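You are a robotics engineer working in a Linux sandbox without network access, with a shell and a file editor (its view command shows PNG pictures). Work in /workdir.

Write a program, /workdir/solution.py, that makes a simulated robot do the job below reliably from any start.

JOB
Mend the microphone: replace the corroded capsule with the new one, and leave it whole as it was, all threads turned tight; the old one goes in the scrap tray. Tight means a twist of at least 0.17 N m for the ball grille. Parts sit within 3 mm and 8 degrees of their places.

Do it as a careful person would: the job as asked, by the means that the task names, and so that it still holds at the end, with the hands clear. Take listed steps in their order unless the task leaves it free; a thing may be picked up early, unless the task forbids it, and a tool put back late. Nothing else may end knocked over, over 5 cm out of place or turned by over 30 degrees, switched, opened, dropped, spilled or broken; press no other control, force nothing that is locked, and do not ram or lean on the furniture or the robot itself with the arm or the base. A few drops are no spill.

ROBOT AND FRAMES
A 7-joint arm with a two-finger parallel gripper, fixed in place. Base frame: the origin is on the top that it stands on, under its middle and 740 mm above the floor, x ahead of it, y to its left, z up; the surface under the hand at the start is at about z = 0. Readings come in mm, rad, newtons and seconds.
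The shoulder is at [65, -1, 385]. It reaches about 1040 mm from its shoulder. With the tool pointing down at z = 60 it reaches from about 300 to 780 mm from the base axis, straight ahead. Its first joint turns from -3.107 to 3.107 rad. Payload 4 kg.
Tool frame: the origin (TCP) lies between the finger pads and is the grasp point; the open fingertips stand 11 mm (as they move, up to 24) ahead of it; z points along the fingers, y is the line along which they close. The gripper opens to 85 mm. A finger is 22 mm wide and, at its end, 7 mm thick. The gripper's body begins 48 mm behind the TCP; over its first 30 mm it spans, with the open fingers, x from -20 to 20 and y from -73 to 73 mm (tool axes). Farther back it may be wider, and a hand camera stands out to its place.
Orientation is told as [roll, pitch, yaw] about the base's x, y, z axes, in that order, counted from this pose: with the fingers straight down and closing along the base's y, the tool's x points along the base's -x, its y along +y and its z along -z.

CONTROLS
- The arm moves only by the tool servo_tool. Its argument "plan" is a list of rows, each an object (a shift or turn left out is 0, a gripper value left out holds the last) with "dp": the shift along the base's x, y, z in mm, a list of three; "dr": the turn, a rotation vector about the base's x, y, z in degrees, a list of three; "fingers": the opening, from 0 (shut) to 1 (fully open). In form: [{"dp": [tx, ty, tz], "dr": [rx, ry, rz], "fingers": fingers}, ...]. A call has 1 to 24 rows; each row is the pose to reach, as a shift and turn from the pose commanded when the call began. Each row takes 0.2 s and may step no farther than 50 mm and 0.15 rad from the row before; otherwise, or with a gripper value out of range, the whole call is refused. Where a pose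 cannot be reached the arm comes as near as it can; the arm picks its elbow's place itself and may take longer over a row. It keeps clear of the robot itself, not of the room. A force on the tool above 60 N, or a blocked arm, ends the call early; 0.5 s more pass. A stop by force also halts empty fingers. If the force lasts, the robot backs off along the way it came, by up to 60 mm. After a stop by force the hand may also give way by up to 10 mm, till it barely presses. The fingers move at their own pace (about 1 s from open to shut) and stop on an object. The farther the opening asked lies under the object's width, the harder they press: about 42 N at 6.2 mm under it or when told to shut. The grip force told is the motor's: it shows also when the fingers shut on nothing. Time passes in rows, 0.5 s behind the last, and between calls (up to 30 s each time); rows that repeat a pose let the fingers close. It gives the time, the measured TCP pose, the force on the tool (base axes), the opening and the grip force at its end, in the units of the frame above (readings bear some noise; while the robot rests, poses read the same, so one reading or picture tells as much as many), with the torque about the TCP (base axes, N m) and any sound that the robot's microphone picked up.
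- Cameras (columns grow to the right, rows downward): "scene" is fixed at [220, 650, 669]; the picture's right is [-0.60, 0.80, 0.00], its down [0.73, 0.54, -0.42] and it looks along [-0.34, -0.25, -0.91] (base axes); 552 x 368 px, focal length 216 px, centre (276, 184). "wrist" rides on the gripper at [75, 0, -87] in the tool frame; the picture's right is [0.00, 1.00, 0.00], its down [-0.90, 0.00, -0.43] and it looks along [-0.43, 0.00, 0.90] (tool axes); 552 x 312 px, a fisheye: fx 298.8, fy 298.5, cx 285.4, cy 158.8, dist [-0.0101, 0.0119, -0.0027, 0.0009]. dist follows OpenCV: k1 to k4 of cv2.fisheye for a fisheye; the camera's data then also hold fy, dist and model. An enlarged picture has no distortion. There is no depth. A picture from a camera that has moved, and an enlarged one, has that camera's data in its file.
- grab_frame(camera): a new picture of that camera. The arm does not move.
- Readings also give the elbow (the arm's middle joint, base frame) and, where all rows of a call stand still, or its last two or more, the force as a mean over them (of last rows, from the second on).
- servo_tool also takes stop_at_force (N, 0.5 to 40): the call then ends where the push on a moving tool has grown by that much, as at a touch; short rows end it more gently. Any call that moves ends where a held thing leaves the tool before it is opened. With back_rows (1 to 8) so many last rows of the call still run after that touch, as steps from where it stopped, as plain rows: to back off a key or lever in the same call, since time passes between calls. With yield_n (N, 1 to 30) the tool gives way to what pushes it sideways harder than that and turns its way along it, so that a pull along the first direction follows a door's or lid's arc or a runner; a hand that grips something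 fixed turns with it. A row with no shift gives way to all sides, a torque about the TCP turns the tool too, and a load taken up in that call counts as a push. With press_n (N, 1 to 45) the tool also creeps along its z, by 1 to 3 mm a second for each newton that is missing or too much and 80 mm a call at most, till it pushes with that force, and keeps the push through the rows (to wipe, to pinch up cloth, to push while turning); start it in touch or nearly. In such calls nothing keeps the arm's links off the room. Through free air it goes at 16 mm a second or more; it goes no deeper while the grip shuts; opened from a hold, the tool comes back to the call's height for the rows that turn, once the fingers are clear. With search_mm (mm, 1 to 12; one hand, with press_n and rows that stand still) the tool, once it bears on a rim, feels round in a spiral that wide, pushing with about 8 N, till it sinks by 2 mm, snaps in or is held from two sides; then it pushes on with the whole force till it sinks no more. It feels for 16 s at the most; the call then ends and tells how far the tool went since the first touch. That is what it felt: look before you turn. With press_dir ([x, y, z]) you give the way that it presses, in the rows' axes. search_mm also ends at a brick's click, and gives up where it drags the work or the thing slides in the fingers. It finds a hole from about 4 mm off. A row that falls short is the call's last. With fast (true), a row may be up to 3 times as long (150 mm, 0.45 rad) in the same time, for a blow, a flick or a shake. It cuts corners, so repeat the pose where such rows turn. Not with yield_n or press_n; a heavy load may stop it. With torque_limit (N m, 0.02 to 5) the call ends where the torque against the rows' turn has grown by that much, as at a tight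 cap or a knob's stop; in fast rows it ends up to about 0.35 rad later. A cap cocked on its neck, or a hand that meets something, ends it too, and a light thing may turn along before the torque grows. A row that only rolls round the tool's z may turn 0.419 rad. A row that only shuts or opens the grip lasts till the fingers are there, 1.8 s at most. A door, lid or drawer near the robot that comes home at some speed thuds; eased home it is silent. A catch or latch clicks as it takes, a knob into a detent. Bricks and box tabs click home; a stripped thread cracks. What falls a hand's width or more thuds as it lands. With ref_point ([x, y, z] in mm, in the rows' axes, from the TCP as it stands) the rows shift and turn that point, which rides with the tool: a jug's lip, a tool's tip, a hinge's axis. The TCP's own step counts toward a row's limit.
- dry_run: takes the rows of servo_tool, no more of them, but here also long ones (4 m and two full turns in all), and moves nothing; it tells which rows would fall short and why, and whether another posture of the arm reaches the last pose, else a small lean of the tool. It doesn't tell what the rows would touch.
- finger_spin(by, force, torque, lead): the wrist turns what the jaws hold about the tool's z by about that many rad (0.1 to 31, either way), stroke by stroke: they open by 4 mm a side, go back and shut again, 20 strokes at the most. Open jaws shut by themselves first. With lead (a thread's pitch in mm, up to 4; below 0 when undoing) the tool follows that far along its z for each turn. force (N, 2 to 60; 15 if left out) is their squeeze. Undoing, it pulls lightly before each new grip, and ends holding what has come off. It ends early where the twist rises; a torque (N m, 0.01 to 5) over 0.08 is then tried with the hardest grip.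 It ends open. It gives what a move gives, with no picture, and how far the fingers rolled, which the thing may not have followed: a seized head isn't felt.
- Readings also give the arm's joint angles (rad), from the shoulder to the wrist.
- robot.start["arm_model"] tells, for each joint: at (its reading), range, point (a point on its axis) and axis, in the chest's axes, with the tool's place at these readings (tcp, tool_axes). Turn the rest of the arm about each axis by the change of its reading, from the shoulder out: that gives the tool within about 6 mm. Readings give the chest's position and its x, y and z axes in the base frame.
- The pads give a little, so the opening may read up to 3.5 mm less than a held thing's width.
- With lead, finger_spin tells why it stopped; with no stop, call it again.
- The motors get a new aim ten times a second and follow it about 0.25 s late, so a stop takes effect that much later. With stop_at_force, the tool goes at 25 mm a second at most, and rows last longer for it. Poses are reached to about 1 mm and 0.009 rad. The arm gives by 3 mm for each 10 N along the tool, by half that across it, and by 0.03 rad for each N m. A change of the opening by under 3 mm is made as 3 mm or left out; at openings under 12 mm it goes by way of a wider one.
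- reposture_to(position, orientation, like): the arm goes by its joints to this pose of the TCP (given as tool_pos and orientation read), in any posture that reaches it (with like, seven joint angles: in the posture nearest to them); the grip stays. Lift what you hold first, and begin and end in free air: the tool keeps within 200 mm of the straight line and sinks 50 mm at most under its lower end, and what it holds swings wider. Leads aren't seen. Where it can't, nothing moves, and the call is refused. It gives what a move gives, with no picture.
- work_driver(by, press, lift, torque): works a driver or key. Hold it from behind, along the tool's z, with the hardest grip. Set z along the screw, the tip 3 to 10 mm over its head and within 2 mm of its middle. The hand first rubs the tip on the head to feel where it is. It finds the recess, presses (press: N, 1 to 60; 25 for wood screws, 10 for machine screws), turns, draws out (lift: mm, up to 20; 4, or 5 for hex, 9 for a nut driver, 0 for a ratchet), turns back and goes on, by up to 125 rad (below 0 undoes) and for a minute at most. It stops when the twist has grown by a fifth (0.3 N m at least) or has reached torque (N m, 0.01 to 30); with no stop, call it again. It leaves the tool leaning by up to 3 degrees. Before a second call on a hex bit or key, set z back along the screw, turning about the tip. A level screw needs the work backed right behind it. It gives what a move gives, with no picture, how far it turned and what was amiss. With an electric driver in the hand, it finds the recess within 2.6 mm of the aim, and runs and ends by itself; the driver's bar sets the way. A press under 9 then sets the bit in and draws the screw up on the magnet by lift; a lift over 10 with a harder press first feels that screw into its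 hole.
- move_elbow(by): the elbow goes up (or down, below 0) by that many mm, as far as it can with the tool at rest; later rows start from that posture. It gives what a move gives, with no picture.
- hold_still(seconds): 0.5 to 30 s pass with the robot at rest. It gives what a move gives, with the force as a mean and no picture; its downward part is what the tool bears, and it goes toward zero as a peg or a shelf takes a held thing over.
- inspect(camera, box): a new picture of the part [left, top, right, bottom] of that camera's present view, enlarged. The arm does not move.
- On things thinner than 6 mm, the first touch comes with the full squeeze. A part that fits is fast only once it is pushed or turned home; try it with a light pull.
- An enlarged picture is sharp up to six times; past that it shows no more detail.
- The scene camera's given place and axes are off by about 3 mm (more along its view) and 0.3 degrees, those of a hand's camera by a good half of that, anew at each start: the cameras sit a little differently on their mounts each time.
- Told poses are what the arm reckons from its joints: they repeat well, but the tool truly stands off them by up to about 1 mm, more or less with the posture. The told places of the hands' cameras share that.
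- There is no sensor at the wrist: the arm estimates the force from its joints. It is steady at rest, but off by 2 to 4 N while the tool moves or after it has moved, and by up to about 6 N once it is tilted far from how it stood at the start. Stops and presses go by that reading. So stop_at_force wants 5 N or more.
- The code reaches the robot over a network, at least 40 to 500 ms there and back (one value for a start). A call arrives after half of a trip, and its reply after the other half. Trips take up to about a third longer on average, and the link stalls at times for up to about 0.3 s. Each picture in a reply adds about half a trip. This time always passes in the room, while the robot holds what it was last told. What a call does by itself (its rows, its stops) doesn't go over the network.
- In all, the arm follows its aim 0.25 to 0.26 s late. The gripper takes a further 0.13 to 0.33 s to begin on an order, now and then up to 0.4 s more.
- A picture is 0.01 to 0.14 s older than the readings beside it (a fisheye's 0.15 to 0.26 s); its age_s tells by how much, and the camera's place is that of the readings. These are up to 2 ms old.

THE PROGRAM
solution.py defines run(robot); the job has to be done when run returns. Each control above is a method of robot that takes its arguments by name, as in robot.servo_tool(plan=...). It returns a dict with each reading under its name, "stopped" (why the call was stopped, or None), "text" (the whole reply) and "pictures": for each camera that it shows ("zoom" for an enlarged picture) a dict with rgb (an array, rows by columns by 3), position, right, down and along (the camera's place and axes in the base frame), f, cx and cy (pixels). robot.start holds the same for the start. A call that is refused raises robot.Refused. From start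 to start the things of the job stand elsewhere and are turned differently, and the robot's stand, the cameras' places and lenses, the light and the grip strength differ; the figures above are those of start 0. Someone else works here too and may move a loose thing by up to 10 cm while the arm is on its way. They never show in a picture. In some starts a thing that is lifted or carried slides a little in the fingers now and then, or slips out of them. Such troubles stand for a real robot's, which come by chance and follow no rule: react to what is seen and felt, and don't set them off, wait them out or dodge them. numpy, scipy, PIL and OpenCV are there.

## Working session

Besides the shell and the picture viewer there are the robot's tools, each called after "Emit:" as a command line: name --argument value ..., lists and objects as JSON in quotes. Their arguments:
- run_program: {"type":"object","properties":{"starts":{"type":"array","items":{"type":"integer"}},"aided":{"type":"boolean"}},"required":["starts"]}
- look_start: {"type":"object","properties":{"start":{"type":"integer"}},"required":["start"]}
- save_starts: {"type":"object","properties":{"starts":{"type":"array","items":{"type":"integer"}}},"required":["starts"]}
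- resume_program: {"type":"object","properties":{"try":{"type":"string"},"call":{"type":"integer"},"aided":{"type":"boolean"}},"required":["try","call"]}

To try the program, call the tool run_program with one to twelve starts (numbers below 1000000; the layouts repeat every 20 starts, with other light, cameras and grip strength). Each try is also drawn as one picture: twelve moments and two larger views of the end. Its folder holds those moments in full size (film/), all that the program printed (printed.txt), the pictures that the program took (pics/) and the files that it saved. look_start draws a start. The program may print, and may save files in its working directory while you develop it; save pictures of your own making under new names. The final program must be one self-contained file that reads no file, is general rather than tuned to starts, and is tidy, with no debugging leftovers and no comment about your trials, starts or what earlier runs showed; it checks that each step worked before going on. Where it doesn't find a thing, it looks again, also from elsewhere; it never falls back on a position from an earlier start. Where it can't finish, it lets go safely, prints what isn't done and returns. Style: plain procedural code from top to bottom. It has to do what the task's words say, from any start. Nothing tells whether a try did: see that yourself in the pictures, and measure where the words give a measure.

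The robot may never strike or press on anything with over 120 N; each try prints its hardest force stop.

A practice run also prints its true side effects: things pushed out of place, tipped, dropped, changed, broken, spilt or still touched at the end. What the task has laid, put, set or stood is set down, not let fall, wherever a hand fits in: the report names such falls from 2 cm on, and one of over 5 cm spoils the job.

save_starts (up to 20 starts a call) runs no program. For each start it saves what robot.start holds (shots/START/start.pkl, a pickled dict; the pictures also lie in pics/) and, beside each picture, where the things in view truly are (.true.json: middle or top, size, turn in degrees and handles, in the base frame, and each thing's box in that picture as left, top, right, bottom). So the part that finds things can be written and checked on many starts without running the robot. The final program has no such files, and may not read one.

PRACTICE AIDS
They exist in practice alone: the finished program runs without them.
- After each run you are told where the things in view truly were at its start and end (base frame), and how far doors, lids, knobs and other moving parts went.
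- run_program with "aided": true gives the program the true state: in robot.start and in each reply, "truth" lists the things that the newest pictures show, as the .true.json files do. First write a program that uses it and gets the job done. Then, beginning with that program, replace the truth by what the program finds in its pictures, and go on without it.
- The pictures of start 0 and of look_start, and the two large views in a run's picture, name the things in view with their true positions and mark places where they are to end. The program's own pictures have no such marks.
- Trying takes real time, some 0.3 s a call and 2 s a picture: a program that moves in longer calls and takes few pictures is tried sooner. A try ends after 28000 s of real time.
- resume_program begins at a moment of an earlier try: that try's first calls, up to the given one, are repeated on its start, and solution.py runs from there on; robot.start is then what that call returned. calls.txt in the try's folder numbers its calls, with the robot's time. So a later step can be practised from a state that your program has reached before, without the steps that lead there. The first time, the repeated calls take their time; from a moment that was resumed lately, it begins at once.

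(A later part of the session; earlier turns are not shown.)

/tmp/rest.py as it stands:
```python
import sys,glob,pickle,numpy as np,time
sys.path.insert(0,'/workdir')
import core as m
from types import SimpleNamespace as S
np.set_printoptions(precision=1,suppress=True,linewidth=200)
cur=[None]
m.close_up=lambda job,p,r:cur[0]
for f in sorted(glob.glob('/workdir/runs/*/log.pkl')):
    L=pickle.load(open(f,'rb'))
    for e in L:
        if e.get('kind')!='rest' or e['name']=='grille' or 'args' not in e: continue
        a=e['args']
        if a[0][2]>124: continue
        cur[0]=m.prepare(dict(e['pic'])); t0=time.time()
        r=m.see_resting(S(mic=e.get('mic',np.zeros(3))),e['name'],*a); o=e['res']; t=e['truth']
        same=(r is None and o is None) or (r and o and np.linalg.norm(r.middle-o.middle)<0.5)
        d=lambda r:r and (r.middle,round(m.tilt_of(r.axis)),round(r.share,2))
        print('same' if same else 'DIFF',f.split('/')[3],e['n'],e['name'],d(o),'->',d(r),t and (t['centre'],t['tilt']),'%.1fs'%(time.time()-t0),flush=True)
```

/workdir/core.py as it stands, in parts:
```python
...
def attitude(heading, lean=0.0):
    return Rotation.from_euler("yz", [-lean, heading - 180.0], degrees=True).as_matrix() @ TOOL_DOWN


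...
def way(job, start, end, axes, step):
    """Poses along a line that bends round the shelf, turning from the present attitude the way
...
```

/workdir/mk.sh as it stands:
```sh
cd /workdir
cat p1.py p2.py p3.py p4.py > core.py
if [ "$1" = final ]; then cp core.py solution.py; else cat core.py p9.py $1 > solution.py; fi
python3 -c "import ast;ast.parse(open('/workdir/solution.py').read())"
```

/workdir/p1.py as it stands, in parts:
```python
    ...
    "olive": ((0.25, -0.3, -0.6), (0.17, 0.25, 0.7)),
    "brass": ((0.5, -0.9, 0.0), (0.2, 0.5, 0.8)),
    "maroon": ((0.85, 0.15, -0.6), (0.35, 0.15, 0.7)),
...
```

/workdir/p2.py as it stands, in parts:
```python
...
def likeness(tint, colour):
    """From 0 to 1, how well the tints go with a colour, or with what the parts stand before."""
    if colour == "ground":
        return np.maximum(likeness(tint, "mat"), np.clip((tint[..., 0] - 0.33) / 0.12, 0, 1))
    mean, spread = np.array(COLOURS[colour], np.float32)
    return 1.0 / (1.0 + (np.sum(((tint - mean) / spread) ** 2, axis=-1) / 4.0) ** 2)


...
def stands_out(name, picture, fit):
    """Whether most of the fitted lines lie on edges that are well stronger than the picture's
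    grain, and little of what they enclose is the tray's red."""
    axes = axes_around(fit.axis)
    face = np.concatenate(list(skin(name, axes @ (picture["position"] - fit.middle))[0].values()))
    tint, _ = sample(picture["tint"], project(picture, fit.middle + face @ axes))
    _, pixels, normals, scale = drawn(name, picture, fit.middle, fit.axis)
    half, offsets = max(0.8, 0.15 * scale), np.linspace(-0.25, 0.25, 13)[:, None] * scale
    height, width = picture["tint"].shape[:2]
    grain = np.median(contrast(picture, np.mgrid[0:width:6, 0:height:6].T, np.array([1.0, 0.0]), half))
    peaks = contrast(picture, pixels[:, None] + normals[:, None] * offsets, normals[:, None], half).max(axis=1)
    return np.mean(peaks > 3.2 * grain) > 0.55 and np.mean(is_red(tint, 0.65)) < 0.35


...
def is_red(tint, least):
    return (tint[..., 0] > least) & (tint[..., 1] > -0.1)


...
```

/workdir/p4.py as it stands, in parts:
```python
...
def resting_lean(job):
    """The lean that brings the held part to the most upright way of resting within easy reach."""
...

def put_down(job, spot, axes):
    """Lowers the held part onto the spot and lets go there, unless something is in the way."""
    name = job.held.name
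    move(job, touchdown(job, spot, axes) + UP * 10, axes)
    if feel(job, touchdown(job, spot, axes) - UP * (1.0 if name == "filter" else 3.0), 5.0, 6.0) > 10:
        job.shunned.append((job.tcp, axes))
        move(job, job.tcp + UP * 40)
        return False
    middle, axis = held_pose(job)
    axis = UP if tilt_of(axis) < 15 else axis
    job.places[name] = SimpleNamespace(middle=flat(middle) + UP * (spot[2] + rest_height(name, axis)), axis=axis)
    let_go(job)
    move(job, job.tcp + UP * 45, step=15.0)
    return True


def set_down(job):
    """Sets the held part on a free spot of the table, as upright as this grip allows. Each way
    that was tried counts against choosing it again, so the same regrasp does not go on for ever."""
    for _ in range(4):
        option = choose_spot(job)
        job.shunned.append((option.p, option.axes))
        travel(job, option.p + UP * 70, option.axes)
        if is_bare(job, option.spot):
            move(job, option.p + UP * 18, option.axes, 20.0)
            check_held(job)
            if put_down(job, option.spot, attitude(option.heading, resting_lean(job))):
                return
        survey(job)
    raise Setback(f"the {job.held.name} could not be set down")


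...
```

View /tmp/v.png

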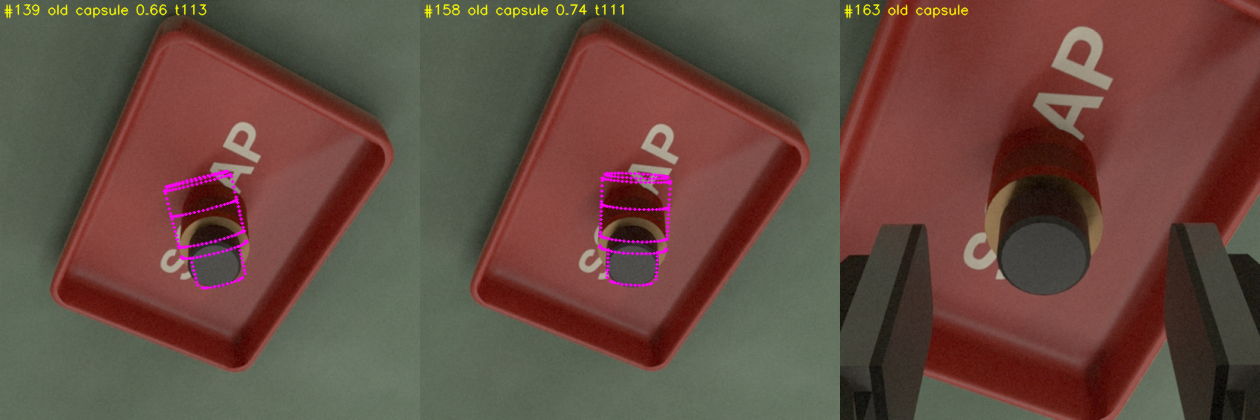

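```bash
cd /workdir; python3 - <<'E'
def edit(f,pairs):
    p=open(f).read()
    for a,b in pairs:
        assert p.count(a)==1,a
        p=p.replace(a,b)
    open(f,'w').write(p)
edit('p1.py',[('''    "brass": (''','''    "mirror": ((1.35, -0.2, -1.35), (0.22, 0.13, 0.5)),     # the old capsule's side in the red tray
    "brass": (''')])
edit('p2.py',[('''    return 1.0 / (1.0 + (np.sum(((tint - mean) / spread) ** 2, axis=-1) / 4.0) ** 2)
''','''    like = 1.0 / (1.0 + (np.sum(((tint - mean) / spread) ** 2, axis=-1) / 4.0) ** 2)
    return np.maximum(like, likeness(tint, "mirror")) if colour in ("rust", "olive") else like
'''),
('''    grain, and little of what they enclose is the tray's red."""''','''    grain and, unless nearly all do, little of what they enclose is the tray's red."""'''),
('''    return np.mean(peaks > 3.2 * grain) > 0.55 and np.mean(is_red(tint, 0.65)) < 0.35
''','''    return np.mean(peaks > 3.2 * grain) > (0.55 if np.mean(is_red(tint, 0.65)) < 0.35 else 0.88)
''')])
edit('p4.py',[('''def put_down(job, spot, axes):
    """Lowers the held part onto the spot and lets go there, unless something is in the way."""''','''def put_down(job, spot, axes, early=10.0):
    """Lowers the held part onto the spot and lets go there, unless it touches too early."""'''),
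('''5.0, 6.0) > 10:''','''5.0, 6.0) > early:'''),
('''    that was tried counts against choosing it again, so the same regrasp does not go on for ever."""
    for _ in range(4):''','''    that was tried counts against choosing it again, so the same regrasp does not go on for ever.
    An early touch that comes again on bare mat means that the part hangs lower than was thought."""
    for early in (10.0, 16.0, 16.0, 22.0):'''),
('''attitude(option.heading, resting_lean(job))):''','''attitude(option.heading, resting_lean(job)), early):''')])
E
sh mk.sh; cat > /tmp/rest2.sh <<'E'
sed "s#runs/\*/log.pkl#runs/$1/log.pkl#" /tmp/rest.py > /tmp/rest_$2.py; timeout 560 python3 /tmp/rest_$2.py > /tmp/rest_$2.txt 2>&1
E
sh /tmp/rest2.sh "05[789]*" a & sh /tmp/rest2.sh "06*" b; wait; cat /tmp/rest_a.txt /tmp/rest_b.txt > /tmp/rest.txt; grep -c same /tmp/rest.txt; grep DIFF /tmp/rest.txt | grep -v "058_start2007.*-> None\|059_start200[79].*-> None" | sed 's/array//g'; tail -qn1 /tmp/rest_a.txt /tmp/rest_b.txt
```

```text
252
DIFF 060_start2001 193 old capsule (([439.1, 144. ,  18.5]), 0, 0.73) -> None ([415.0, 136.0, 19.0], 180) 4.6s
DIFF 060_start2001 198 old capsule (([418.4, 139. ,  18.5]), 0, 0.66) -> (([422.4, 143. ,  11.9]), 90, 0.75) ([415.0, 136.0, 19.0], 180) 0.8s
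DIFF 060_start2009 263 old capsule (([149.4, 855. ,  14.2]), 67, 0.57) -> None None 4.0s
DIFF 061_start2006 100 old capsule (([304.6, 434.5,  22. ]), 0, 0.99) -> (([304.1, 433.7,  18.5]), 0, 0.89) ([305.0, 434.0, 23.0], 0) 1.8s
DIFF 061_start2015 139 old capsule (([327.7, 260.3,  17. ]), 113, 0.66) -> (([327.6, 257.6,  18.5]), 180, 0.97) ([329.0, 260.0, 23.0], 180) 1.6s
DIFF 061_start2015 158 old capsule (([330.8, 260.1,  18.8]), 111, 0.74) -> (([327.7, 257.7,  18.5]), 180, 0.98) ([329.0, 260.0, 23.0], 180) 1.8s
DIFF 061_start2015 163 old capsule None -> (([328.4, 258.4,  18.5]), 180, 0.87) ([329.0, 260.0, 23.0], 180) 0.8s
DIFF 061_start2015 272 old capsule (([326.6, 254.7,  16.1]), 113, 0.86) -> (([327.5, 256.2,  18.5]), 180, 0.99) ([329.0, 260.0, 23.0], 180) 1.4s
same 059_start2011 179 old capsule (array([459.6, 172.7,  11.9]), 90, 0.99) -> (array([459.6, 172.7,  11.9]), 90, 0.99) ([459.0, 174.0, 16.0], 90) 1.5s
same 061_start2019 230 filter (array([  5.7, 633. ,  12. ]), 0, 1.0) -> (array([  5.7, 633. ,  12. ]), 0, 1.0) ([5.0, 633.0, 12.0], 0) 0.5s
```

```bash
cd /workdir && sh mk.sh final && python3 /tmp/lint.py; awk 'length>120' solution.py | wc -l; wc -l solution.py; cp solution.py old/final_d.py; ls runs | tail -5; diff old/final_c.py old/final_d.py | wc -l
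```

```text
unused top ['run']
Counter({'tcp': 49, 'mic': 47, 'held': 38, 'axes': 33, 'reading': 27, 'stack': 22, 'places': 22, 'lost': 17, 'tray': 14, 'cells': 8, 'bare': 8, 'heard': 7, 'wall': 7, 'shunned': 7, 'robot': 6, 'lens': 6, 'pictures': 5, 'plate': 5, 'once_clear': 4, 'vacated': 4, 'leads': 4, 'sightings': 4, 'snapped': 4, 'camera_error': 3, 'searches': 3, 'scrapped': 3, 'height_error': 2, 'loosened': 2, 'failed_pulls': 2})
0
1847 solution.py
061_start2013
061_start2015
061_start2016
061_start2017
061_start2019
297
```

```bash
cd /workdir && sed -n 1,420p solution.py
```

```text
"""Replace a vocal microphone's capsule and close the microphone again.

Lengths are in mm and angles in degrees, in the base frame unless said otherwise.
A part's pose is its middle and its axis, the unit vector toward its top end.
The hand's attitude is a heading (where its camera side points) and a lean
(about the closing line; above 0 the hand's body leans to the camera side).
"""
from types import SimpleNamespace

import cv2
import numpy as np
from scipy import ndimage
from scipy.optimize import least_squares
from scipy.spatial.transform import Rotation

UP = np.array([0.0, 0.0, 1.0])
TOOL_DOWN = np.diag([-1.0, 1.0, -1.0])
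SHOULDER = np.array([60.0, 0.0, 385.0])
LINKS = (420.8, 314.3, 310.0)   # upper arm, forearm, and from the wrist to the TCP
WRIST_REACH = 712.0             # from the shoulder to the wrist, short of a straight elbow
WORKING = (0.5, 1.32, 1.32)     # shoulder, elbow and wrist angles (rad): the hand down, over the table
STANDING = (0.0, 0.5, 1.2)      # the same with the whole arm raised
MAST_BEARING = 124.0            # of the robot's own mast, from the shoulder
ARM_RADIUS = 70.0               # round the arm's middle line, a margin included

# A shelf hangs over the back of the bench, on braces that slope down to the wall.
BENCH_DEPTH = 880.0             # from the bench's front edge to the wall
SHELF_DEPTH = 220.0
SHELF_HEIGHT = 700.0
BRACE_HEIGHT = 560.0

# Colours as log(red/green), log(blue/green) and log brightness less the mat's: mean, spread.
COLOURS = {
    "mat": ((0.0, 0.0, -0.2), (0.06, 0.06, 0.7)),
    "foam": ((0.2, 0.17, -0.5), (0.08, 0.08, 0.5)),
    "black": ((0.18, 0.15, -1.1), (0.11, 0.11, 0.45)),
    "hollow": ((0.18, 0.15, -1.75), (0.12, 0.12, 0.7)),
    "steel": ((0.2, 0.15, 0.2), (0.1, 0.1, 0.6)),
    "mesh": ((0.2, 0.15, -0.1), (0.1, 0.1, 0.8)),
    "blue": ((-0.25, 0.7, -0.35), (0.3, 0.25, 0.6)),
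    "rust": ((0.55, -0.25, -0.4), (0.2, 0.25, 0.7)),
    "olive": ((0.25, -0.3, -0.6), (0.17, 0.25, 0.7)),
    "mirror": ((1.35, -0.2, -1.35), (0.22, 0.13, 0.5)),     # the old capsule's side in the red tray
    "brass": ((0.5, -0.9, 0.0), (0.2, 0.5, 0.8)),
    "maroon": ((0.85, 0.15, -0.6), (0.35, 0.15, 0.7)),
}
MAIN_COLOURS = {"new capsule": "blue", "old capsule": "rust", "filter": "foam", "grille": "mesh", "socket": "brass"}


def capsule_profile(shell, band, face):
    return [(0, -18.5, "black", 0), (7.9, -18.5, "black", 1), (8.9, -17.5, "black", 0),
            (8.9, -6.6, shell, 0), (11.9, -6.6, shell, 1), (11.9, -2.5, band, 1), (11.9, 8.4, shell, 1),
            (11.9, 17.3, face, 1), (10.9, 18.5, face, 1), (0, 18.5, None, 0)]


# The parts are turned bodies. A profile lists (radius, height over the middle, colour of the
# surface from there on, whether a line shows there) from the bottom up.
PROFILES = {
    "new capsule": capsule_profile("steel", "blue", "steel"),
    "old capsule": capsule_profile("olive", "rust", "rust"),
    "filter": [(0, -12, "black", 0), (12.5, -12, "foam", 1), (16.1, -12, "foam", 0),
               (16.1, 9.2, "foam", 0), (14.3, 11.8, "foam", 0), (0, 11.8, None, 0)],
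    "grille": [(0, -27, "hollow", 0), (17.5, -27, "steel", 1), (20.5, -27, "steel", 0),
               (20.5, -18, "mesh", 1), (23.5, -11, "mesh", 0), (25.3, -3.5, "black", 0),
               (26, -3.5, "black", 1), (26, 4.2, "black", 1), (25.3, 4.2, "mesh", 0),
               (23.5, 11, "mesh", 0), (18.5, 20, "mesh", 0), (10, 25, "mesh", 0), (0, 27, None, 0)],
    "socket": [(0, -10, "maroon", 0), (20.5, -10, "maroon", 0), (20.5, -5.7, "maroon", 0),
               (19.8, -5, "maroon", 0), (16.5, -5, "brass", 0), (16.5, -0.5, "brass", 1),
               (16, 0, "brass", 0), (9.7, 0, "black", 1), (0, 0, None, 0)],
}

# How each part is gripped: its width, how far under that the fingers are sent, the point of its
# axis that is taken, how far that lies ahead of the TCP, and the tilts at which it rests steadily.
CAPSULE_GRIP = SimpleNamespace(width=24.0, squeeze=85.0, point=4.5, ahead=15.0, rests=(0, 90, 180))
GRIPS = {
    "new capsule": CAPSULE_GRIP,
    "old capsule": CAPSULE_GRIP,
    "filter": SimpleNamespace(width=32.2, squeeze=1.7, point=2.0, ahead=12.0, rests=(0, 90, 180)),
    "grille": SimpleNamespace(width=52.0, squeeze=85.0, point=0.0, ahead=2.0,
                              rests=(0, 77, 90, 107, 122, 145, 164, 180)),
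}

# The height of each part's middle in the microphone as it stands in its holder.
SEATS = {"socket": 124.0, "old capsule": 131.0, "new capsule": 131.0, "filter": 143.0, "grille": 145.0}

THREAD_PITCH = 1.0
TIGHTEN_TO = 0.45       # N m, well over the 0.17 asked for
SURVEY_HEIGHT = 330.0
CELL = 2.5              # of the maps of the table
MAP_REACH = 500.0       # from the microphone to the maps' edges
ATTEMPTS = 40
TIME_LIMIT = 2400.0     # seconds


class Unfinished(Exception):
    """The job cannot go on."""


class Setback(Exception):
    """A step went wrong in a way that a new attempt may mend."""


# ---------------------------------------------------------------- geometry

def unit(v):
    return v / np.linalg.norm(v, axis=-1, keepdims=True)


def level(heading):
    return np.array([np.cos(np.radians(heading)), np.sin(np.radians(heading)), 0.0])


def heading_of(v):
    return float(np.degrees(np.arctan2(v[1], v[0])))


def tilt_of(axis):
    return float(np.degrees(np.arccos(np.clip(axis[2], -1, 1))))


def axis_at(heading, tilt):
    return level(heading) * np.sin(np.radians(tilt)) + UP * np.cos(np.radians(tilt))


def wrap(angle):
    return (angle + 180.0) % 360.0 - 180.0


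def flat(p):
    return np.array([p[0], p[1], 0.0])


def axes_around(axis):
    """Rows: two directions across the axis, and the axis."""
    across = unit(np.cross(axis, UP if abs(axis[2]) < 0.7 else [1.0, 0.0, 0.0]))
    return np.array([across, np.cross(axis, across), axis])


def project(picture, points):
    d = np.asarray(points) - picture["position"]
    x, y, z = d @ picture["right"], d @ picture["down"], d @ picture["along"]
    if picture.get("model") == "fisheye":
        off = np.hypot(x, y) + 1e-9
        angle = np.arctan2(off, z)
        scale = angle * np.polyval([*picture["dist"][::-1], 1.0], angle ** 2) / off
    else:
        scale = 1.0 / np.maximum(z, 1e-3)
    return np.stack([picture["cx"] + picture["f"] * x * scale,
                     picture["cy"] + picture.get("fy", picture["f"]) * y * scale], -1)


def sample(image, pixels):
    """The image's values at these pixels, and which of them lie inside it."""
    height, width = image.shape[:2]
    u, v = pixels[..., 0], pixels[..., 1]
    inside = (u >= 0) & (u <= width - 1) & (v >= 0) & (v <= height - 1)
    count = u.size
    grid = np.zeros((-(-count // 1024) * 1024, 2), np.float32)
    grid[:count] = np.clip(pixels.reshape(-1, 2), -1, 2000)
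    values = cv2.remap(image, grid.reshape(-1, 1024, 2), None, cv2.INTER_LINEAR,
                       borderMode=cv2.BORDER_REPLICATE)
    return values.reshape(len(grid), -1)[:count].reshape(u.shape + image.shape[2:]), inside


# ---------------------------------------------------------------- the parts' shapes

def corners(name):
    return np.array([row[:2] for row in PROFILES[name]], float)


def seated_top(name):
    return SEATS[name] + corners(name)[-1, 1]


def size_of(name):
    return float(np.linalg.norm(corners(name), axis=1).max())


def rest_height(name, axis):
    """How high the middle lies when the part touches the table with its axis so."""
    r, h = corners(name).T
    return float(np.max(r * np.hypot(axis[0], axis[1]) - h * axis[2]))


def in_sight(name, points, eye):
    """Which points of the part its own body does not hide (all in the part's axes)."""
    r, h = corners(name).T
    steps = np.array([0.7, 1.5, 2.5, 4, 6, 9, 13, 18, 24, 32])
    ray = points[:, None] + unit(eye - points)[:, None] * steps[:, None]
    radius = np.interp(ray[..., 2], h + 1e-6 * np.arange(len(h)), r, left=0, right=0)
    return ~np.any(np.hypot(ray[..., 0], ray[..., 1]) < radius - 0.1, axis=1)


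def ring(radius, height, angles):
    return np.stack(np.broadcast_arrays(radius * np.cos(angles), radius * np.sin(angles), height), -1)


def facing(start, end, points, eye):
    """Whether the surface between two profile corners faces the eye at these points."""
    normal = (unit(points * [1, 1, 0]) * (end[1] - start[1]) + UP * (start[0] - end[0]))
    return np.sum(normal * (eye - points), axis=1) > 0


def outline(name, eye):
    """Points and tangents of the lines that the part shows to the eye, in its own axes."""
    profile, shape = PROFILES[name], corners(name)
    points, tangents = [], []
    for i in range(1, len(shape) - 1):
        angles = np.linspace(0, 2 * np.pi, int(shape[i, 0] * 4), endpoint=False)
        circle = ring(*shape[i], angles)
        below, above = facing(shape[i - 1], shape[i], circle, eye), facing(shape[i], shape[i + 1], circle, eye)
        shows = (below | above) if profile[i][3] else (below != above)
        points.append(circle[shows])
        tangents.append(ring(1.0, 0.0, angles[shows] + np.pi / 2))
        (r0, h0), (r1, h1) = shape[i], shape[i + 1]
        if h1 - h0 > 2:
            t = np.linspace(0.1, 0.9, int((h1 - h0) / 1.5))
            cosine = (r0 + (r1 - r0) / (h1 - h0) * (eye[2] - h0)) / (np.hypot(eye[0], eye[1]) + 1e-9)
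            for side in (-1, 1) if abs(cosine) < 1 else ():
                angle = np.arctan2(eye[1], eye[0]) + side * np.arccos(cosine)
                points.append(ring(r0 + (r1 - r0) * t, h0 + (h1 - h0) * t, angle))
                tangents.append(np.tile(unit(ring(r1 - r0, h1 - h0, angle)), (len(t), 1)))
    points, tangents = np.concatenate(points), np.concatenate(tangents)
    seen = in_sight(name, points, eye)
    return points[seen], tangents[seen]


def skin(name, eye):
    """Points of each colour that the part shows to the eye, and points just outside its outline."""
    profile, shape = PROFILES[name], corners(name)
    patches, rim = {}, []
    for start, end, row in zip(shape[:-1], shape[1:], profile):
        length = np.linalg.norm(end - start)
        count = int(length / 2.5)
        for t in (np.arange(count) + 0.5) / max(count, 1):
            radius, height = start + t * (end - start)
            circle = ring(radius, height, np.linspace(0, 2 * np.pi, int(radius * 1.3) + 2, endpoint=False) + t)
            outward = (unit(circle * [1, 1, 0]) * (end[1] - start[1]) + UP * (start[0] - end[0])) / length
            circle = circle[np.sum(outward * unit(eye - circle), axis=1) > 0.3]
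            patches.setdefault(row[2], []).append(circle[in_sight(name, circle, eye)])
        rim.append(ring(*end, np.linspace(0, 2 * np.pi, 32, endpoint=False)))
    patches = {colour: np.concatenate(points) for colour, points in patches.items()}
    view = axes_around(unit(eye))
    rim = np.concatenate(rim) - eye
    rim = eye - rim * (np.linalg.norm(eye) / (rim @ view[2]))[:, None]
    around = ring(1.0, 0.0, np.linspace(0, 2 * np.pi, 36, endpoint=False)) @ view
    edge = np.max(rim @ around.T, axis=0)
    cosines = np.maximum(around @ around.T, 1e-3)
    outside = around * (np.min(edge / cosines, axis=1) + 2.5)[:, None]
    return {colour: points for colour, points in patches.items() if len(points) >= 5}, outside


# ---------------------------------------------------------------- reading pictures

def prepare(picture):
    """Adds 'tint': each pixel's colour in the terms of COLOURS, so whatever the light."""
    blur = max(0.6, picture["f"] / 1100.0)
    log = np.log(cv2.GaussianBlur(picture["rgb"].astype(np.float32), (0, 0), blur) + 6.0)
    tint = np.dstack([log[..., 0] - log[..., 1], log[..., 2] - log[..., 1], log.mean(axis=2)])
    pixels = tint[::3, ::3].reshape(-1, 3)
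    mat = np.array([-0.19, -0.18, np.median(pixels[:, 2])])
    for radius in (0.14, 0.08, 0.05):
        green = pixels[np.linalg.norm(pixels[:, :2] - mat[:2], axis=1) < radius]
        if len(green) > 200:
            mat = np.median(green, axis=0)
    picture["tint"] = (tint - mat).astype(np.float32)
    return picture


def likeness(tint, colour):
    """From 0 to 1, how well the tints go with a colour, or with what the parts stand before."""
    if colour == "ground":
        return np.maximum(likeness(tint, "mat"), np.clip((tint[..., 0] - 0.33) / 0.12, 0, 1))
    mean, spread = np.array(COLOURS[colour], np.float32)
    like = 1.0 / (1.0 + (np.sum(((tint - mean) / spread) ** 2, axis=-1) / 4.0) ** 2)
    return np.maximum(like, likeness(tint, "mirror")) if colour in ("rust", "olive") else like


def colour_match(name, picture, middles, axis, alone=False):
    """From 0 to 1 for each of these nearby places, how like the part the picture looks there: in
    all its colours and the ground around it, or alone in the most telling colour that shows."""
    axes = axes_around(axis)
    patches, outside = skin(name, axes @ (picture["position"] - middles.mean(axis=0)))
    areas = [*patches.items(), ("ground", outside)]
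    if alone:
        areas = [max(patches.items(), key=lambda patch: (patch[0] == MAIN_COLOURS[name], len(patch[1])))]
    total, weights = 0.0, 0.0
    for colour, points in areas:
        tint, inside = sample(picture["tint"], project(picture, middles[:, None] + points @ axes))
        weight = weights if colour == "ground" else np.sqrt(len(points))
        total = total + weight * np.mean(likeness(tint, colour) * inside, axis=1)
        weights += weight
    return total / weights


def contrast(picture, pixels, normals, half):
    a, inside = sample(picture["tint"], pixels + normals * half)
    b, _ = sample(picture["tint"], pixels - normals * half)
    return inside * np.linalg.norm((a - b) * [2.5, 2.5, 1.0], axis=-1)


def edge_strength(picture, pixels, normals, half):
    """From 0 to 1, how strongly the picture changes across these pixels."""
    change = contrast(picture, pixels, normals, half)
    return change / (change + 0.15)


def drawn(name, picture, middle, axis):
    """The part's lines at a pose: points from its middle, their pixels and normals, pixels per mm."""
    axes = axes_around(axis)
    points, tangents = outline(name, axes @ (picture["position"] - middle))
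    points, tangents = points @ axes, tangents @ axes
    pixels = project(picture, middle + points)
    along = unit(project(picture, middle + points + 0.1 * tangents) - pixels)
    scale = np.linalg.norm(project(picture, middle + picture["right"]) - project(picture, middle))
    return points, pixels, along[:, ::-1] * [1, -1], scale


def edge_match(name, picture, middles, axis):
    """From 0 to 1 for each of these nearby places, how well the part's lines meet edges."""
    points, _, normals, scale = drawn(name, picture, middles.mean(axis=0), axis)
    pixels = project(picture, middles[:, None] + points)
    return edge_strength(picture, pixels, normals, max(1.0, 0.35 * scale)).mean(axis=1)


def fit_edges(name, picture, middle, axis, frame, slack):
    """Draws the part's lines onto the picture's edges. slack tells how far it may shift along
    (mm) and turn about (degrees) each of the frame's columns. Returns its pose, the share of
    the lines that lie on edges, and whether that and its colour show it to be the part."""
    slack = np.concatenate([slack[:3], np.radians(slack[3:])])
    moved, share = np.zeros(6), 0.0
    for reach in (1.6, 1.6, 1.0, 1.0, 0.6, 0.6, 0.45):
        points, pixels, normals, scale = drawn(name, picture, middle, axis)
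        offsets = np.linspace(-1, 1, 25) * max(reach, 1.5 / scale)
        strength = edge_strength(picture, pixels[:, None] + normals[:, None] * offsets[:, None] * scale,
                                 normals[:, None], max(0.8, 0.15 * scale))
        votes = strength * np.exp(-0.5 * (offsets / offsets[-1]) ** 2)
        votes = np.maximum(votes - 0.85 * votes.max(axis=1, keepdims=True), 0) * (
            np.abs(offsets - offsets[votes.argmax(axis=1)][:, None]) < 0.4) + 1e-12
        miss = votes @ offsets / votes.sum(axis=1)
        trust = np.clip((strength.max(axis=1) - 0.2) / 0.3, 0, 1)
        motions = [np.tile(d, (len(points), 1)) for d in frame.T] + [np.cross(d, points) for d in frame.T]
        slopes = np.stack([np.sum((project(picture, middle + points + 0.01 * m) - pixels) * normals, axis=1)
                           for m in motions], 1) / (0.01 * scale)
        step = np.zeros(6)
        for _ in range(4):
            weight = trust / (1 + ((miss - slopes @ step) / (0.35 * reach)) ** 2) ** 2 / 0.6 ** 2
            step = np.linalg.solve(slopes.T @ (slopes * weight[:, None]) + np.diag(slack ** -2.0),
                                   slopes.T @ (weight * miss) - moved / slack ** 2)
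        share = float(np.mean((trust > 0.5) & (np.abs(miss - slopes @ step) < 0.22)))
        moved += step
        middle = middle + frame @ step[:3]
        axis = Rotation.from_rotvec(frame @ step[3:]).apply(axis)
    found = share > 0.55 and colour_match(name, picture, middle[None], axis, alone=True)[0] > 0.35
    return SimpleNamespace(middle=middle, axis=axis, share=share, found=found)


def stands_out(name, picture, fit):
    """Whether most of the fitted lines lie on edges that are well stronger than the picture's
    grain and, unless nearly all do, little of what they enclose is the tray's red."""
    axes = axes_around(fit.axis)
    face = np.concatenate(list(skin(name, axes @ (picture["position"] - fit.middle))[0].values()))
    tint, _ = sample(picture["tint"], project(picture, fit.middle + face @ axes))
    _, pixels, normals, scale = drawn(name, picture, fit.middle, fit.axis)
    half, offsets = max(0.8, 0.15 * scale), np.linspace(-0.25, 0.25, 13)[:, None] * scale
    height, width = picture["tint"].shape[:2]
    grain = np.median(contrast(picture, np.mgrid[0:width:6, 0:height:6].T, np.array([1.0, 0.0]), half))
    peaks = contrast(picture, pixels[:, None] + normals[:, None] * offsets, normals[:, None], half).max(axis=1)
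    return np.mean(peaks > 3.2 * grain) > (0.55 if np.mean(is_red(tint, 0.65)) < 0.35 else 0.88)


def grid_around(middle, first, second, reach, step):
    ticks = np.arange(-reach, reach + 1e-6, step)
    return middle + (ticks[:, None, None] * first + ticks[None, :, None] * second).reshape(-1, 3)


def level_grid(middle, reach, step):
    return grid_around(middle, level(0), level(90), reach, step)


def resting_axes(name, step):
    """The ways in which the part can rest on something flat."""
    return [UP, -UP] + [axis_at(h, tilt) for tilt in GRIPS[name].rests[1:-1] for h in range(0, 360, step)]


def recognise(name, picture, guesses, slack):
    """The best fit among the guesses, each a level grid of middles with an axis, or None."""
    rough = []
    for middles, axis in guesses:
        score = colour_match(name, picture, middles, axis) + 0.5 * edge_match(name, picture, middles, axis)
        rough.append((score.max(), middles[score.argmax()], axis))
    best, best_score = None, 0.0
    for _, middle, axis in sorted(rough, key=lambda entry: -entry[0])[:8]:
        middles = level_grid(middle, 3.0, 0.5)
        middle = middles[edge_match(name, picture, middles, axis).argmax()]
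        fit = fit_edges(name, picture, middle, axis, np.eye(3), slack)
        length = len(drawn(name, picture, fit.middle, fit.axis)[0]) / (8.0 * corners(name)[:, 0].max())
        score = (colour_match(name, picture, fit.middle[None], fit.axis)[0]
                 + fit.share + 0.25 * length * (2 * fit.share - 1))
        if fit.found and score > best_score:
            best, best_score = fit, score
    return best


def top_view(picture, around, reach, height):
    """The picture's tints on a level square of cells, which cells it shows, and their places."""
    places = level_grid(flat(around) + UP * height, reach, CELL)
    places = places.reshape(int(np.sqrt(len(places))), -1, 3)
    tint, inside = sample(picture["tint"], project(picture, places))
    return tint, inside & ((places - picture["position"]) @ picture["along"] > 0), places


def blobs(mask, places):
    """Each patch of the mask as its cells, its rectangle's middle, long side and short side."""
    labels, count = ndimage.label(ndimage.binary_closing(mask, iterations=2))
    for label in np.flatnonzero(np.bincount(labels.ravel(), minlength=count + 1)[1:] > 150) + 1:
        cells = labels == label
        middle, sides, _ = cv2.minAreaRect(places[cells][:, :2].astype(np.float32))
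        yield cells, flat(middle), max(sides), min(sides)
```

Emit:
run_program --starts '[3000,3001,3002,3003,3004,3005,3006,3007,3008,3009,3010,3011]'

```text
start 3000: the program ran to its end; ended at 574 s after 281 calls; force stops 0; side effects: none; picture: runs/062_start3000/film.png
truly, at the start (base frame, mm): new capsule middle [223.0, 393.0, 12.0], turned -44.0 degrees; ball grille middle [100.0, 570.0, 145.0], turned -90.0 degrees; scrap tray top [191.0, 823.0, 4.0], turned -87.0 degrees
truly, at the end (base frame, mm): ball grille middle [100.0, 570.0, 145.0], turned 69.0 degrees; corroded capsule middle [181.0, 792.0, 16.0], turned -11.0 degrees; scrap tray top [190.0, 824.0, 4.0], turned -87.0 degrees; scrap tray middle [190.0, 824.0, 11.0], turned -87.0 degrees; leaflet middle [427.0, 701.0, 133.0], turned -94.0 degrees
The grille holds a twist of 0.60 N m.
The microphone is mended.

start 3001: the program ran to its end; ended at 580 s after 284 calls; force stops 0; side effects: none; picture: runs/062_start3001/film.png
truly, at the start (base frame, mm): new capsule middle [698.0, 198.0, 12.0], turned 115.0 degrees; ball grille middle [580.0, 0.0, 145.0], turned 0.0 degrees; scrap tray top [487.0, 170.0, 4.0], turned -155.0 degrees; scrap tray middle [487.0, 170.0, 11.0], turned -155.0 degrees
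truly, at the end (base frame, mm): ball grille middle [580.0, 0.0, 145.0], turned 151.0 degrees; corroded capsule middle [482.0, 169.0, 23.0], turned 19.0 degrees; scrap tray top [487.0, 171.0, 4.0], turned -155.0 degrees; scrap tray middle [487.0, 171.0, 11.0], turned -155.0 degrees; leaflet middle [598.0, 354.0, 133.0], turned -1.0 degrees
The grille holds a twist of 0.57 N m.
The microphone is mended.

start 3002: the program ran to its end; ended at 580 s after 283 calls; force stops 0; side effects: none; picture: runs/062_start3002/film.png
truly, at the start (base frame, mm): new capsule middle [478.0, 108.0, 12.0], turned -50.0 degrees; ball grille middle [509.0, 226.0, 145.0], turned -135.0 degrees; scrap tray top [661.0, 244.0, 4.0], turned -54.0 degrees
truly, at the end (base frame, mm): ball grille middle [509.0, 226.0, 145.0], turned 11.0 degrees; corroded capsule middle [659.0, 244.0, 23.0], turned -145.0 degrees; scrap tray top [662.0, 244.0, 4.0], turned -54.0 degrees; scrap tray middle [662.0, 244.0, 11.0], turned -54.0 degrees; leaflet middle [732.0, 11.0, 133.0], turned -145.0 degrees
The grille holds a twist of 0.48 N m.
The microphone is mended.

start 3003: the program ran to its end; ended at 624 s after 283 calls; force stops 0; side effects: none; picture: runs/062_start3003/film.png
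truly, at the start (base frame, mm): new capsule middle [208.0, 463.0, 12.0], turned 63.0 degrees; ball grille middle [100.0, 570.0, 145.0], turned -90.0 degrees; scrap tray top [231.0, 577.0, 4.0], turned -22.0 degrees; scrap tray middle [231.0, 577.0, 11.0], turned -22.0 degrees
truly, at the end (base frame, mm): ball grille middle [100.0, 570.0, 145.0], turned 62.0 degrees; corroded capsule middle [231.0, 577.0, 23.0], turned -101.0 degrees; scrap tray top [231.0, 578.0, 4.0], turned -22.0 degrees; scrap tray middle [231.0, 578.0, 11.0], turned -22.0 degrees; leaflet middle [438.0, 649.0, 133.0], turned -87.0 degrees
The grille holds a twist of 0.54 N m.
The microphone is mended.

start 3004: the program ran to its end; ended at 857 s after 445 calls; force stops 0; side effects: mic capsule old was dropped, not set down; picture: runs/062_start3004/film.png
truly, at the start (base frame, mm): new capsule middle [263.0, 434.0, 12.0], turned 91.0 degrees; ball grille middle [150.0, 570.0, 145.0], turned -90.0 degrees; scrap tray top [242.0, 732.0, 4.0], turned -77.0 degrees; leaflet middle [513.0, 470.0, 133.0], turned -104.0 degrees
truly, at the end (base frame, mm): ball grille middle [150.0, 570.0, 145.0], turned 66.0 degrees; corroded capsule middle [238.0, 729.0, 16.0], turned -110.0 degrees; scrap tray top [239.0, 732.0, 4.0], turned -76.0 degrees; scrap tray middle [239.0, 732.0, 11.0], turned -76.0 degrees; leaflet middle [513.0, 470.0, 133.0], turned -104.0 degrees
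Setback: the old capsule is no longer in the fingers.
Setback: the new capsule is no longer in the fingers.
Setback: the new capsule is no longer in the fingers.
The grille holds a twist of 0.57 N m.
The microphone is mended.

start 3005: the program ran to its end; ended at 710 s after 361 calls; force stops 0; side effects: none; picture: runs/062_start3005/film.png
truly, at the start (base frame, mm): new capsule middle [227.0, 508.0, 12.0], turned -158.0 degrees; ball grille middle [150.0, 520.0, 145.0], turned -90.0 degrees; scrap tray top [210.0, 665.0, 4.0], turned -102.0 degrees
truly, at the end (base frame, mm): ball grille middle [150.0, 520.0, 145.0], turned 64.0 degrees; corroded capsule middle [210.0, 663.0, 23.0], turned -93.0 degrees; scrap tray top [210.0, 665.0, 4.0], turned -102.0 degrees; scrap tray middle [210.0, 665.0, 11.0], turned -102.0 degrees; leaflet middle [467.0, 402.0, 133.0], turned -106.0 degrees
Setback: the filter is no longer in the fingers.
The grille holds a twist of 0.57 N m.
The microphone is mended.

start 3006: the program ran to its end; ended at 572 s after 278 calls; force stops 0; side effects: none; picture: runs/062_start3006/film.png
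truly, at the start (base frame, mm): new capsule middle [56.0, 493.0, 12.0], turned 16.0 degrees; ball grille middle [200.0, 570.0, 145.0], turned -90.0 degrees; scrap tray top [306.0, 437.0, 4.0], turned 150.0 degrees
truly, at the end (base frame, mm): ball grille middle [200.0, 570.0, 145.0], turned 60.0 degrees; corroded capsule middle [306.0, 436.0, 23.0], turned -106.0 degrees; scrap tray top [306.0, 437.0, 4.0], turned 150.0 degrees; scrap tray middle [306.0, 437.0, 11.0], turned 150.0 degrees; leaflet middle [568.0, 504.0, 133.0], turned -87.0 degrees
The grille holds a twist of 0.57 N m.
The microphone is mended.

start 3007: the program ran to its end; ended at 541 s after 260 calls; force stops 0; side effects: none; picture: runs/062_start3007/film.png
truly, at the start (base frame, mm): new capsule middle [126.0, 548.0, 12.0], turned 10.0 degrees; ball grille middle [200.0, 570.0, 145.0], turned -90.0 degrees; scrap tray top [253.0, 424.0, 4.0], turned 43.0 degrees; leaflet middle [537.0, 502.0, 133.0], turned -87.0 degrees; scrap tray middle [253.0, 424.0, 11.0], turned 43.0 degrees
truly, at the end (base frame, mm): ball grille middle [200.0, 570.0, 145.0], turned 61.0 degrees; corroded capsule middle [253.0, 423.0, 23.0], turned -99.0 degrees; scrap tray top [253.0, 424.0, 4.0], turned 43.0 degrees; scrap tray middle [253.0, 424.0, 11.0], turned 43.0 degrees; leaflet middle [537.0, 502.0, 133.0], turned -87.0 degrees
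The grille holds a twist of 0.48 N m.
The microphone is mended.

start 3008: the program ran to its end; ended at 580 s after 251 calls; force stops 0; side effects: none; picture: runs/062_start3008/film.png
truly, at the start (base frame, mm): new capsule middle [317.0, 497.0, 12.0], turned 92.0 degrees; ball grille middle [150.0, 570.0, 145.0], turned -90.0 degrees; scrap tray top [254.0, 655.0, 4.0], turned 1.0 degrees; leaflet middle [542.0, 481.0, 133.0], turned -96.0 degrees; masking tape middle [570.0, 20.0, 13.0], turned -90.0 degrees
truly, at the end (base frame, mm): ball grille middle [150.0, 570.0, 145.0], turned 65.0 degrees; corroded capsule middle [254.0, 654.0, 23.0], turned -96.0 degrees; scrap tray top [255.0, 655.0, 4.0], turned 1.0 degrees; scrap tray middle [255.0, 655.0, 11.0], turned 1.0 degrees
The grille holds a twist of 0.52 N m.
The microphone is mended.

start 3009: the program ran to its end; ended at 592 s after 298 calls; force stops 0; side effects: none; picture: runs/062_start3009/film.png
truly, at the start (base frame, mm): new capsule middle [191.0, 660.0, 12.0], turned -7.0 degrees; ball grille middle [100.0, 570.0, 145.0], turned -90.0 degrees; scrap tray top [125.0, 826.0, 4.0], turned -122.0 degrees
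truly, at the end (base frame, mm): ball grille middle [100.0, 570.0, 145.0], turned 68.0 degrees; corroded capsule middle [121.0, 793.0, 16.0], turned -12.0 degrees; scrap tray top [125.0, 826.0, 4.0], turned -122.0 degrees; scrap tray middle [125.0, 826.0, 11.0], turned -122.0 degrees
The grille holds a twist of 0.48 N m.
The microphone is mended.

start 3010: the program ran to its end; ended at 586 s after 278 calls; force stops 0; side effects: none; picture: runs/062_start3010/film.png
truly, at the start (base frame, mm): new capsule middle [319.0, 539.0, 12.0], turned 160.0 degrees; ball grille middle [200.0, 520.0, 145.0], turned -90.0 degrees; scrap tray top [388.0, 719.0, 4.0], turned -113.0 degrees; leaflet middle [556.0, 381.0, 133.0], turned -91.0 degrees
truly, at the end (base frame, mm): ball grille middle [200.0, 520.0, 145.0], turned 60.0 degrees; corroded capsule middle [377.0, 687.0, 16.0], turned -22.0 degrees; scrap tray top [388.0, 719.0, 4.0], turned -113.0 degrees; scrap tray middle [388.0, 719.0, 11.0], turned -113.0 degrees; leaflet middle [556.0, 381.0, 133.0], turned -91.0 degrees
The grille holds a twist of 0.50 N m.
The microphone is mended.

start 3011: the program ran to its end; ended at 603 s after 296 calls; force stops 0; side effects: none; picture: runs/062_start3011/film.png
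truly, at the start (base frame, mm): new capsule middle [487.0, -47.0, 12.0], turned 83.0 degrees; ball grille middle [368.0, 297.0, 145.0], turned -135.0 degrees; scrap tray top [462.0, 175.0, 4.0], turned -134.0 degrees; scrap tray middle [462.0, 175.0, 11.0], turned -134.0 degrees
truly, at the end (base frame, mm): ball grille middle [368.0, 297.0, 145.0], turned 17.0 degrees; corroded capsule middle [492.0, 185.0, 16.0], turned -70.0 degrees; scrap tray top [463.0, 175.0, 4.0], turned -134.0 degrees; scrap tray middle [463.0, 175.0, 11.0], turned -134.0 degrees
The grille holds a twist of 0.48 N m.
The microphone is mended.
```

```bash
cd /workdir && python3 verify.py 062; cat runs/062_start3004/printed.txt; cat verify.py
```

```text
3000 grille [0. 0. 0.] tilt 0.9 | filter [-0.2  0.5 -0.2] tilt 0.1 | new capsule [-0.4  1.2  0.2] tilt 0.4
3001 grille [0. 0. 0.] tilt 0.7 | filter [ 0.7 -0.6  0.5] tilt 0.3 | new capsule [1.1 0.1 0.4] tilt 0.3
3002 grille [0. 0. 0.] tilt 0.5 | filter [ 1.4 -0.5  0.7] tilt 0.4 | new capsule [0.7 0.2 0.4] tilt 0.4
3003 grille [0. 0. 0.] tilt 0.7 | filter [-0.5  0.4  0.5] tilt 0.4 | new capsule [ 0.1  0.7 -0. ] tilt 0.4
3004 grille [0. 0. 0.] tilt 0.9 | filter [0.  0.7 0.7] tilt 0.1 | new capsule [0.3 0.9 0.4] tilt 0.3
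3005 grille [0. 0. 0.] tilt 0.7 | filter [0.  0.9 0.9] tilt 0.1 | new capsule [0.1 0.8 0.5] tilt 0.0
3006 grille [0. 0. 0.] tilt 0.4 | filter [0.1 0.9 0.4] tilt 0.2 | new capsule [0.2 0.6 0.5] tilt 0.4
3007 grille [0. 0. 0.] tilt 0.8 | filter [-0.3  0.4  0.7] tilt 0.2 | new capsule [0.3 0.8 0.1] tilt 0.4
3008 grille [0. 0. 0.] tilt 0.7 | filter [-0.   1.4  1. ] tilt 0.1 | new capsule [0.2 0.9 0.6] tilt 0.2
3009 grille [0. 0. 0.] tilt 0.6 | filter [0.2 1.5 0.7] tilt 0.2 | new capsule [0.6 1.2 1.1] tilt 0.3
3010 grille [0. 0. 0.] tilt 0.7 | filter [1.  1.1 0.6] tilt 0.2 | new capsule [1.4 1.3 0.5] tilt 0.2
3011 grille [0. 0. 0.] tilt 0.7 | filter ??? | new capsule [0.3 0.2 0.2] tilt 0.4
Setback: the old capsule is no longer in the fingers.
Setback: the new capsule is no longer in the fingers.
Setback: the new capsule is no longer in the fingers.
The grille holds a twist of 0.57 N m.
The microphone is mended.
import sys,os; sys.path.insert(0,'/workdir')
from off import *
MIC={0:(100,570),1:(580,0),2:(509,226),3:(100,570),4:(150,570),5:(150,520),6:(200,570),7:(200,570),8:(150,570),9:(100,570),10:(200,520),11:(368,297),12:(580,200),13:(150,570),14:(403,332),15:(580,200),16:(50,570),17:(150,470),18:(200,570),19:(100,520)}
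rows=[]
for d in sorted(glob.glob('/workdir/runs/%03d_*'%int(sys.argv[1])),key=lambda s:int(s.split('start')[1])):
    st=int(d.split('start')[1]); mic=np.array([*MIC[st%20],0.])
    fs=sorted(glob.glob(d+'/pics/*_zoom.png'),key=lambda f:-int(os.path.basename(f).split('_')[0])); tiles=[]; out=[]
    for name in('grille','filter','new capsule'):
        for i,f in enumerate(fs):
            j=json.load(open(f[:-4]+'.json')); seat=mic+m.UP*m.SEATS[name]; v=seat-np.array(j['position'])
            if not 140<np.linalg.norm(v)<200: continue
            p=pic(f); r=m.recognise(name,p,[(m.level_grid(seat,4.,2.),m.UP)],(3,3,4,2,2,.05))
            if r and r.share>(.95 if name=='filter' else .8) and (name=='grille' or np.linalg.norm((r.middle-seat-ref)[:2])<3) and np.linalg.norm(v)>150:
                if name=='grille': ref=r.middle-seat
                r.middle=r.middle-ref
                out.append('%s %s tilt %.1f'%(name,(r.middle-seat).round(1),m.tilt_of(r.axis))); im=cv2.imread(f); tiles.append(cv2.resize(im,(150,150),interpolation=cv2.INTER_AREA)); fs=fs[i+1:]; break
        else: out.append(name+' ???'); tiles.append(np.zeros((150,150,3),np.uint8))
    print(st,' | '.join(out))
    e=cv2.imread(d+'/film.png')[600:]; e=cv2.resize(e[:,640:],(240,150),interpolation=cv2.INTER_AREA); f=cv2.resize(cv2.imread(sorted(glob.glob(d+'/film/*.png'))[-1]),(240,150),interpolation=cv2.INTER_AREA)
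    row=np.hstack(tiles[::-1]+[f]); cv2.putText(row,str(st),(2,14),0,0.5,(0,255,255)); rows.append(row)
if len(rows)%2: rows.append(np.zeros_like(rows[0]))
cv2.imwrite('/tmp/v.png',np.vstack([np.hstack(rows[i:i+2]) for i in range(0,len(rows),2)]))
```

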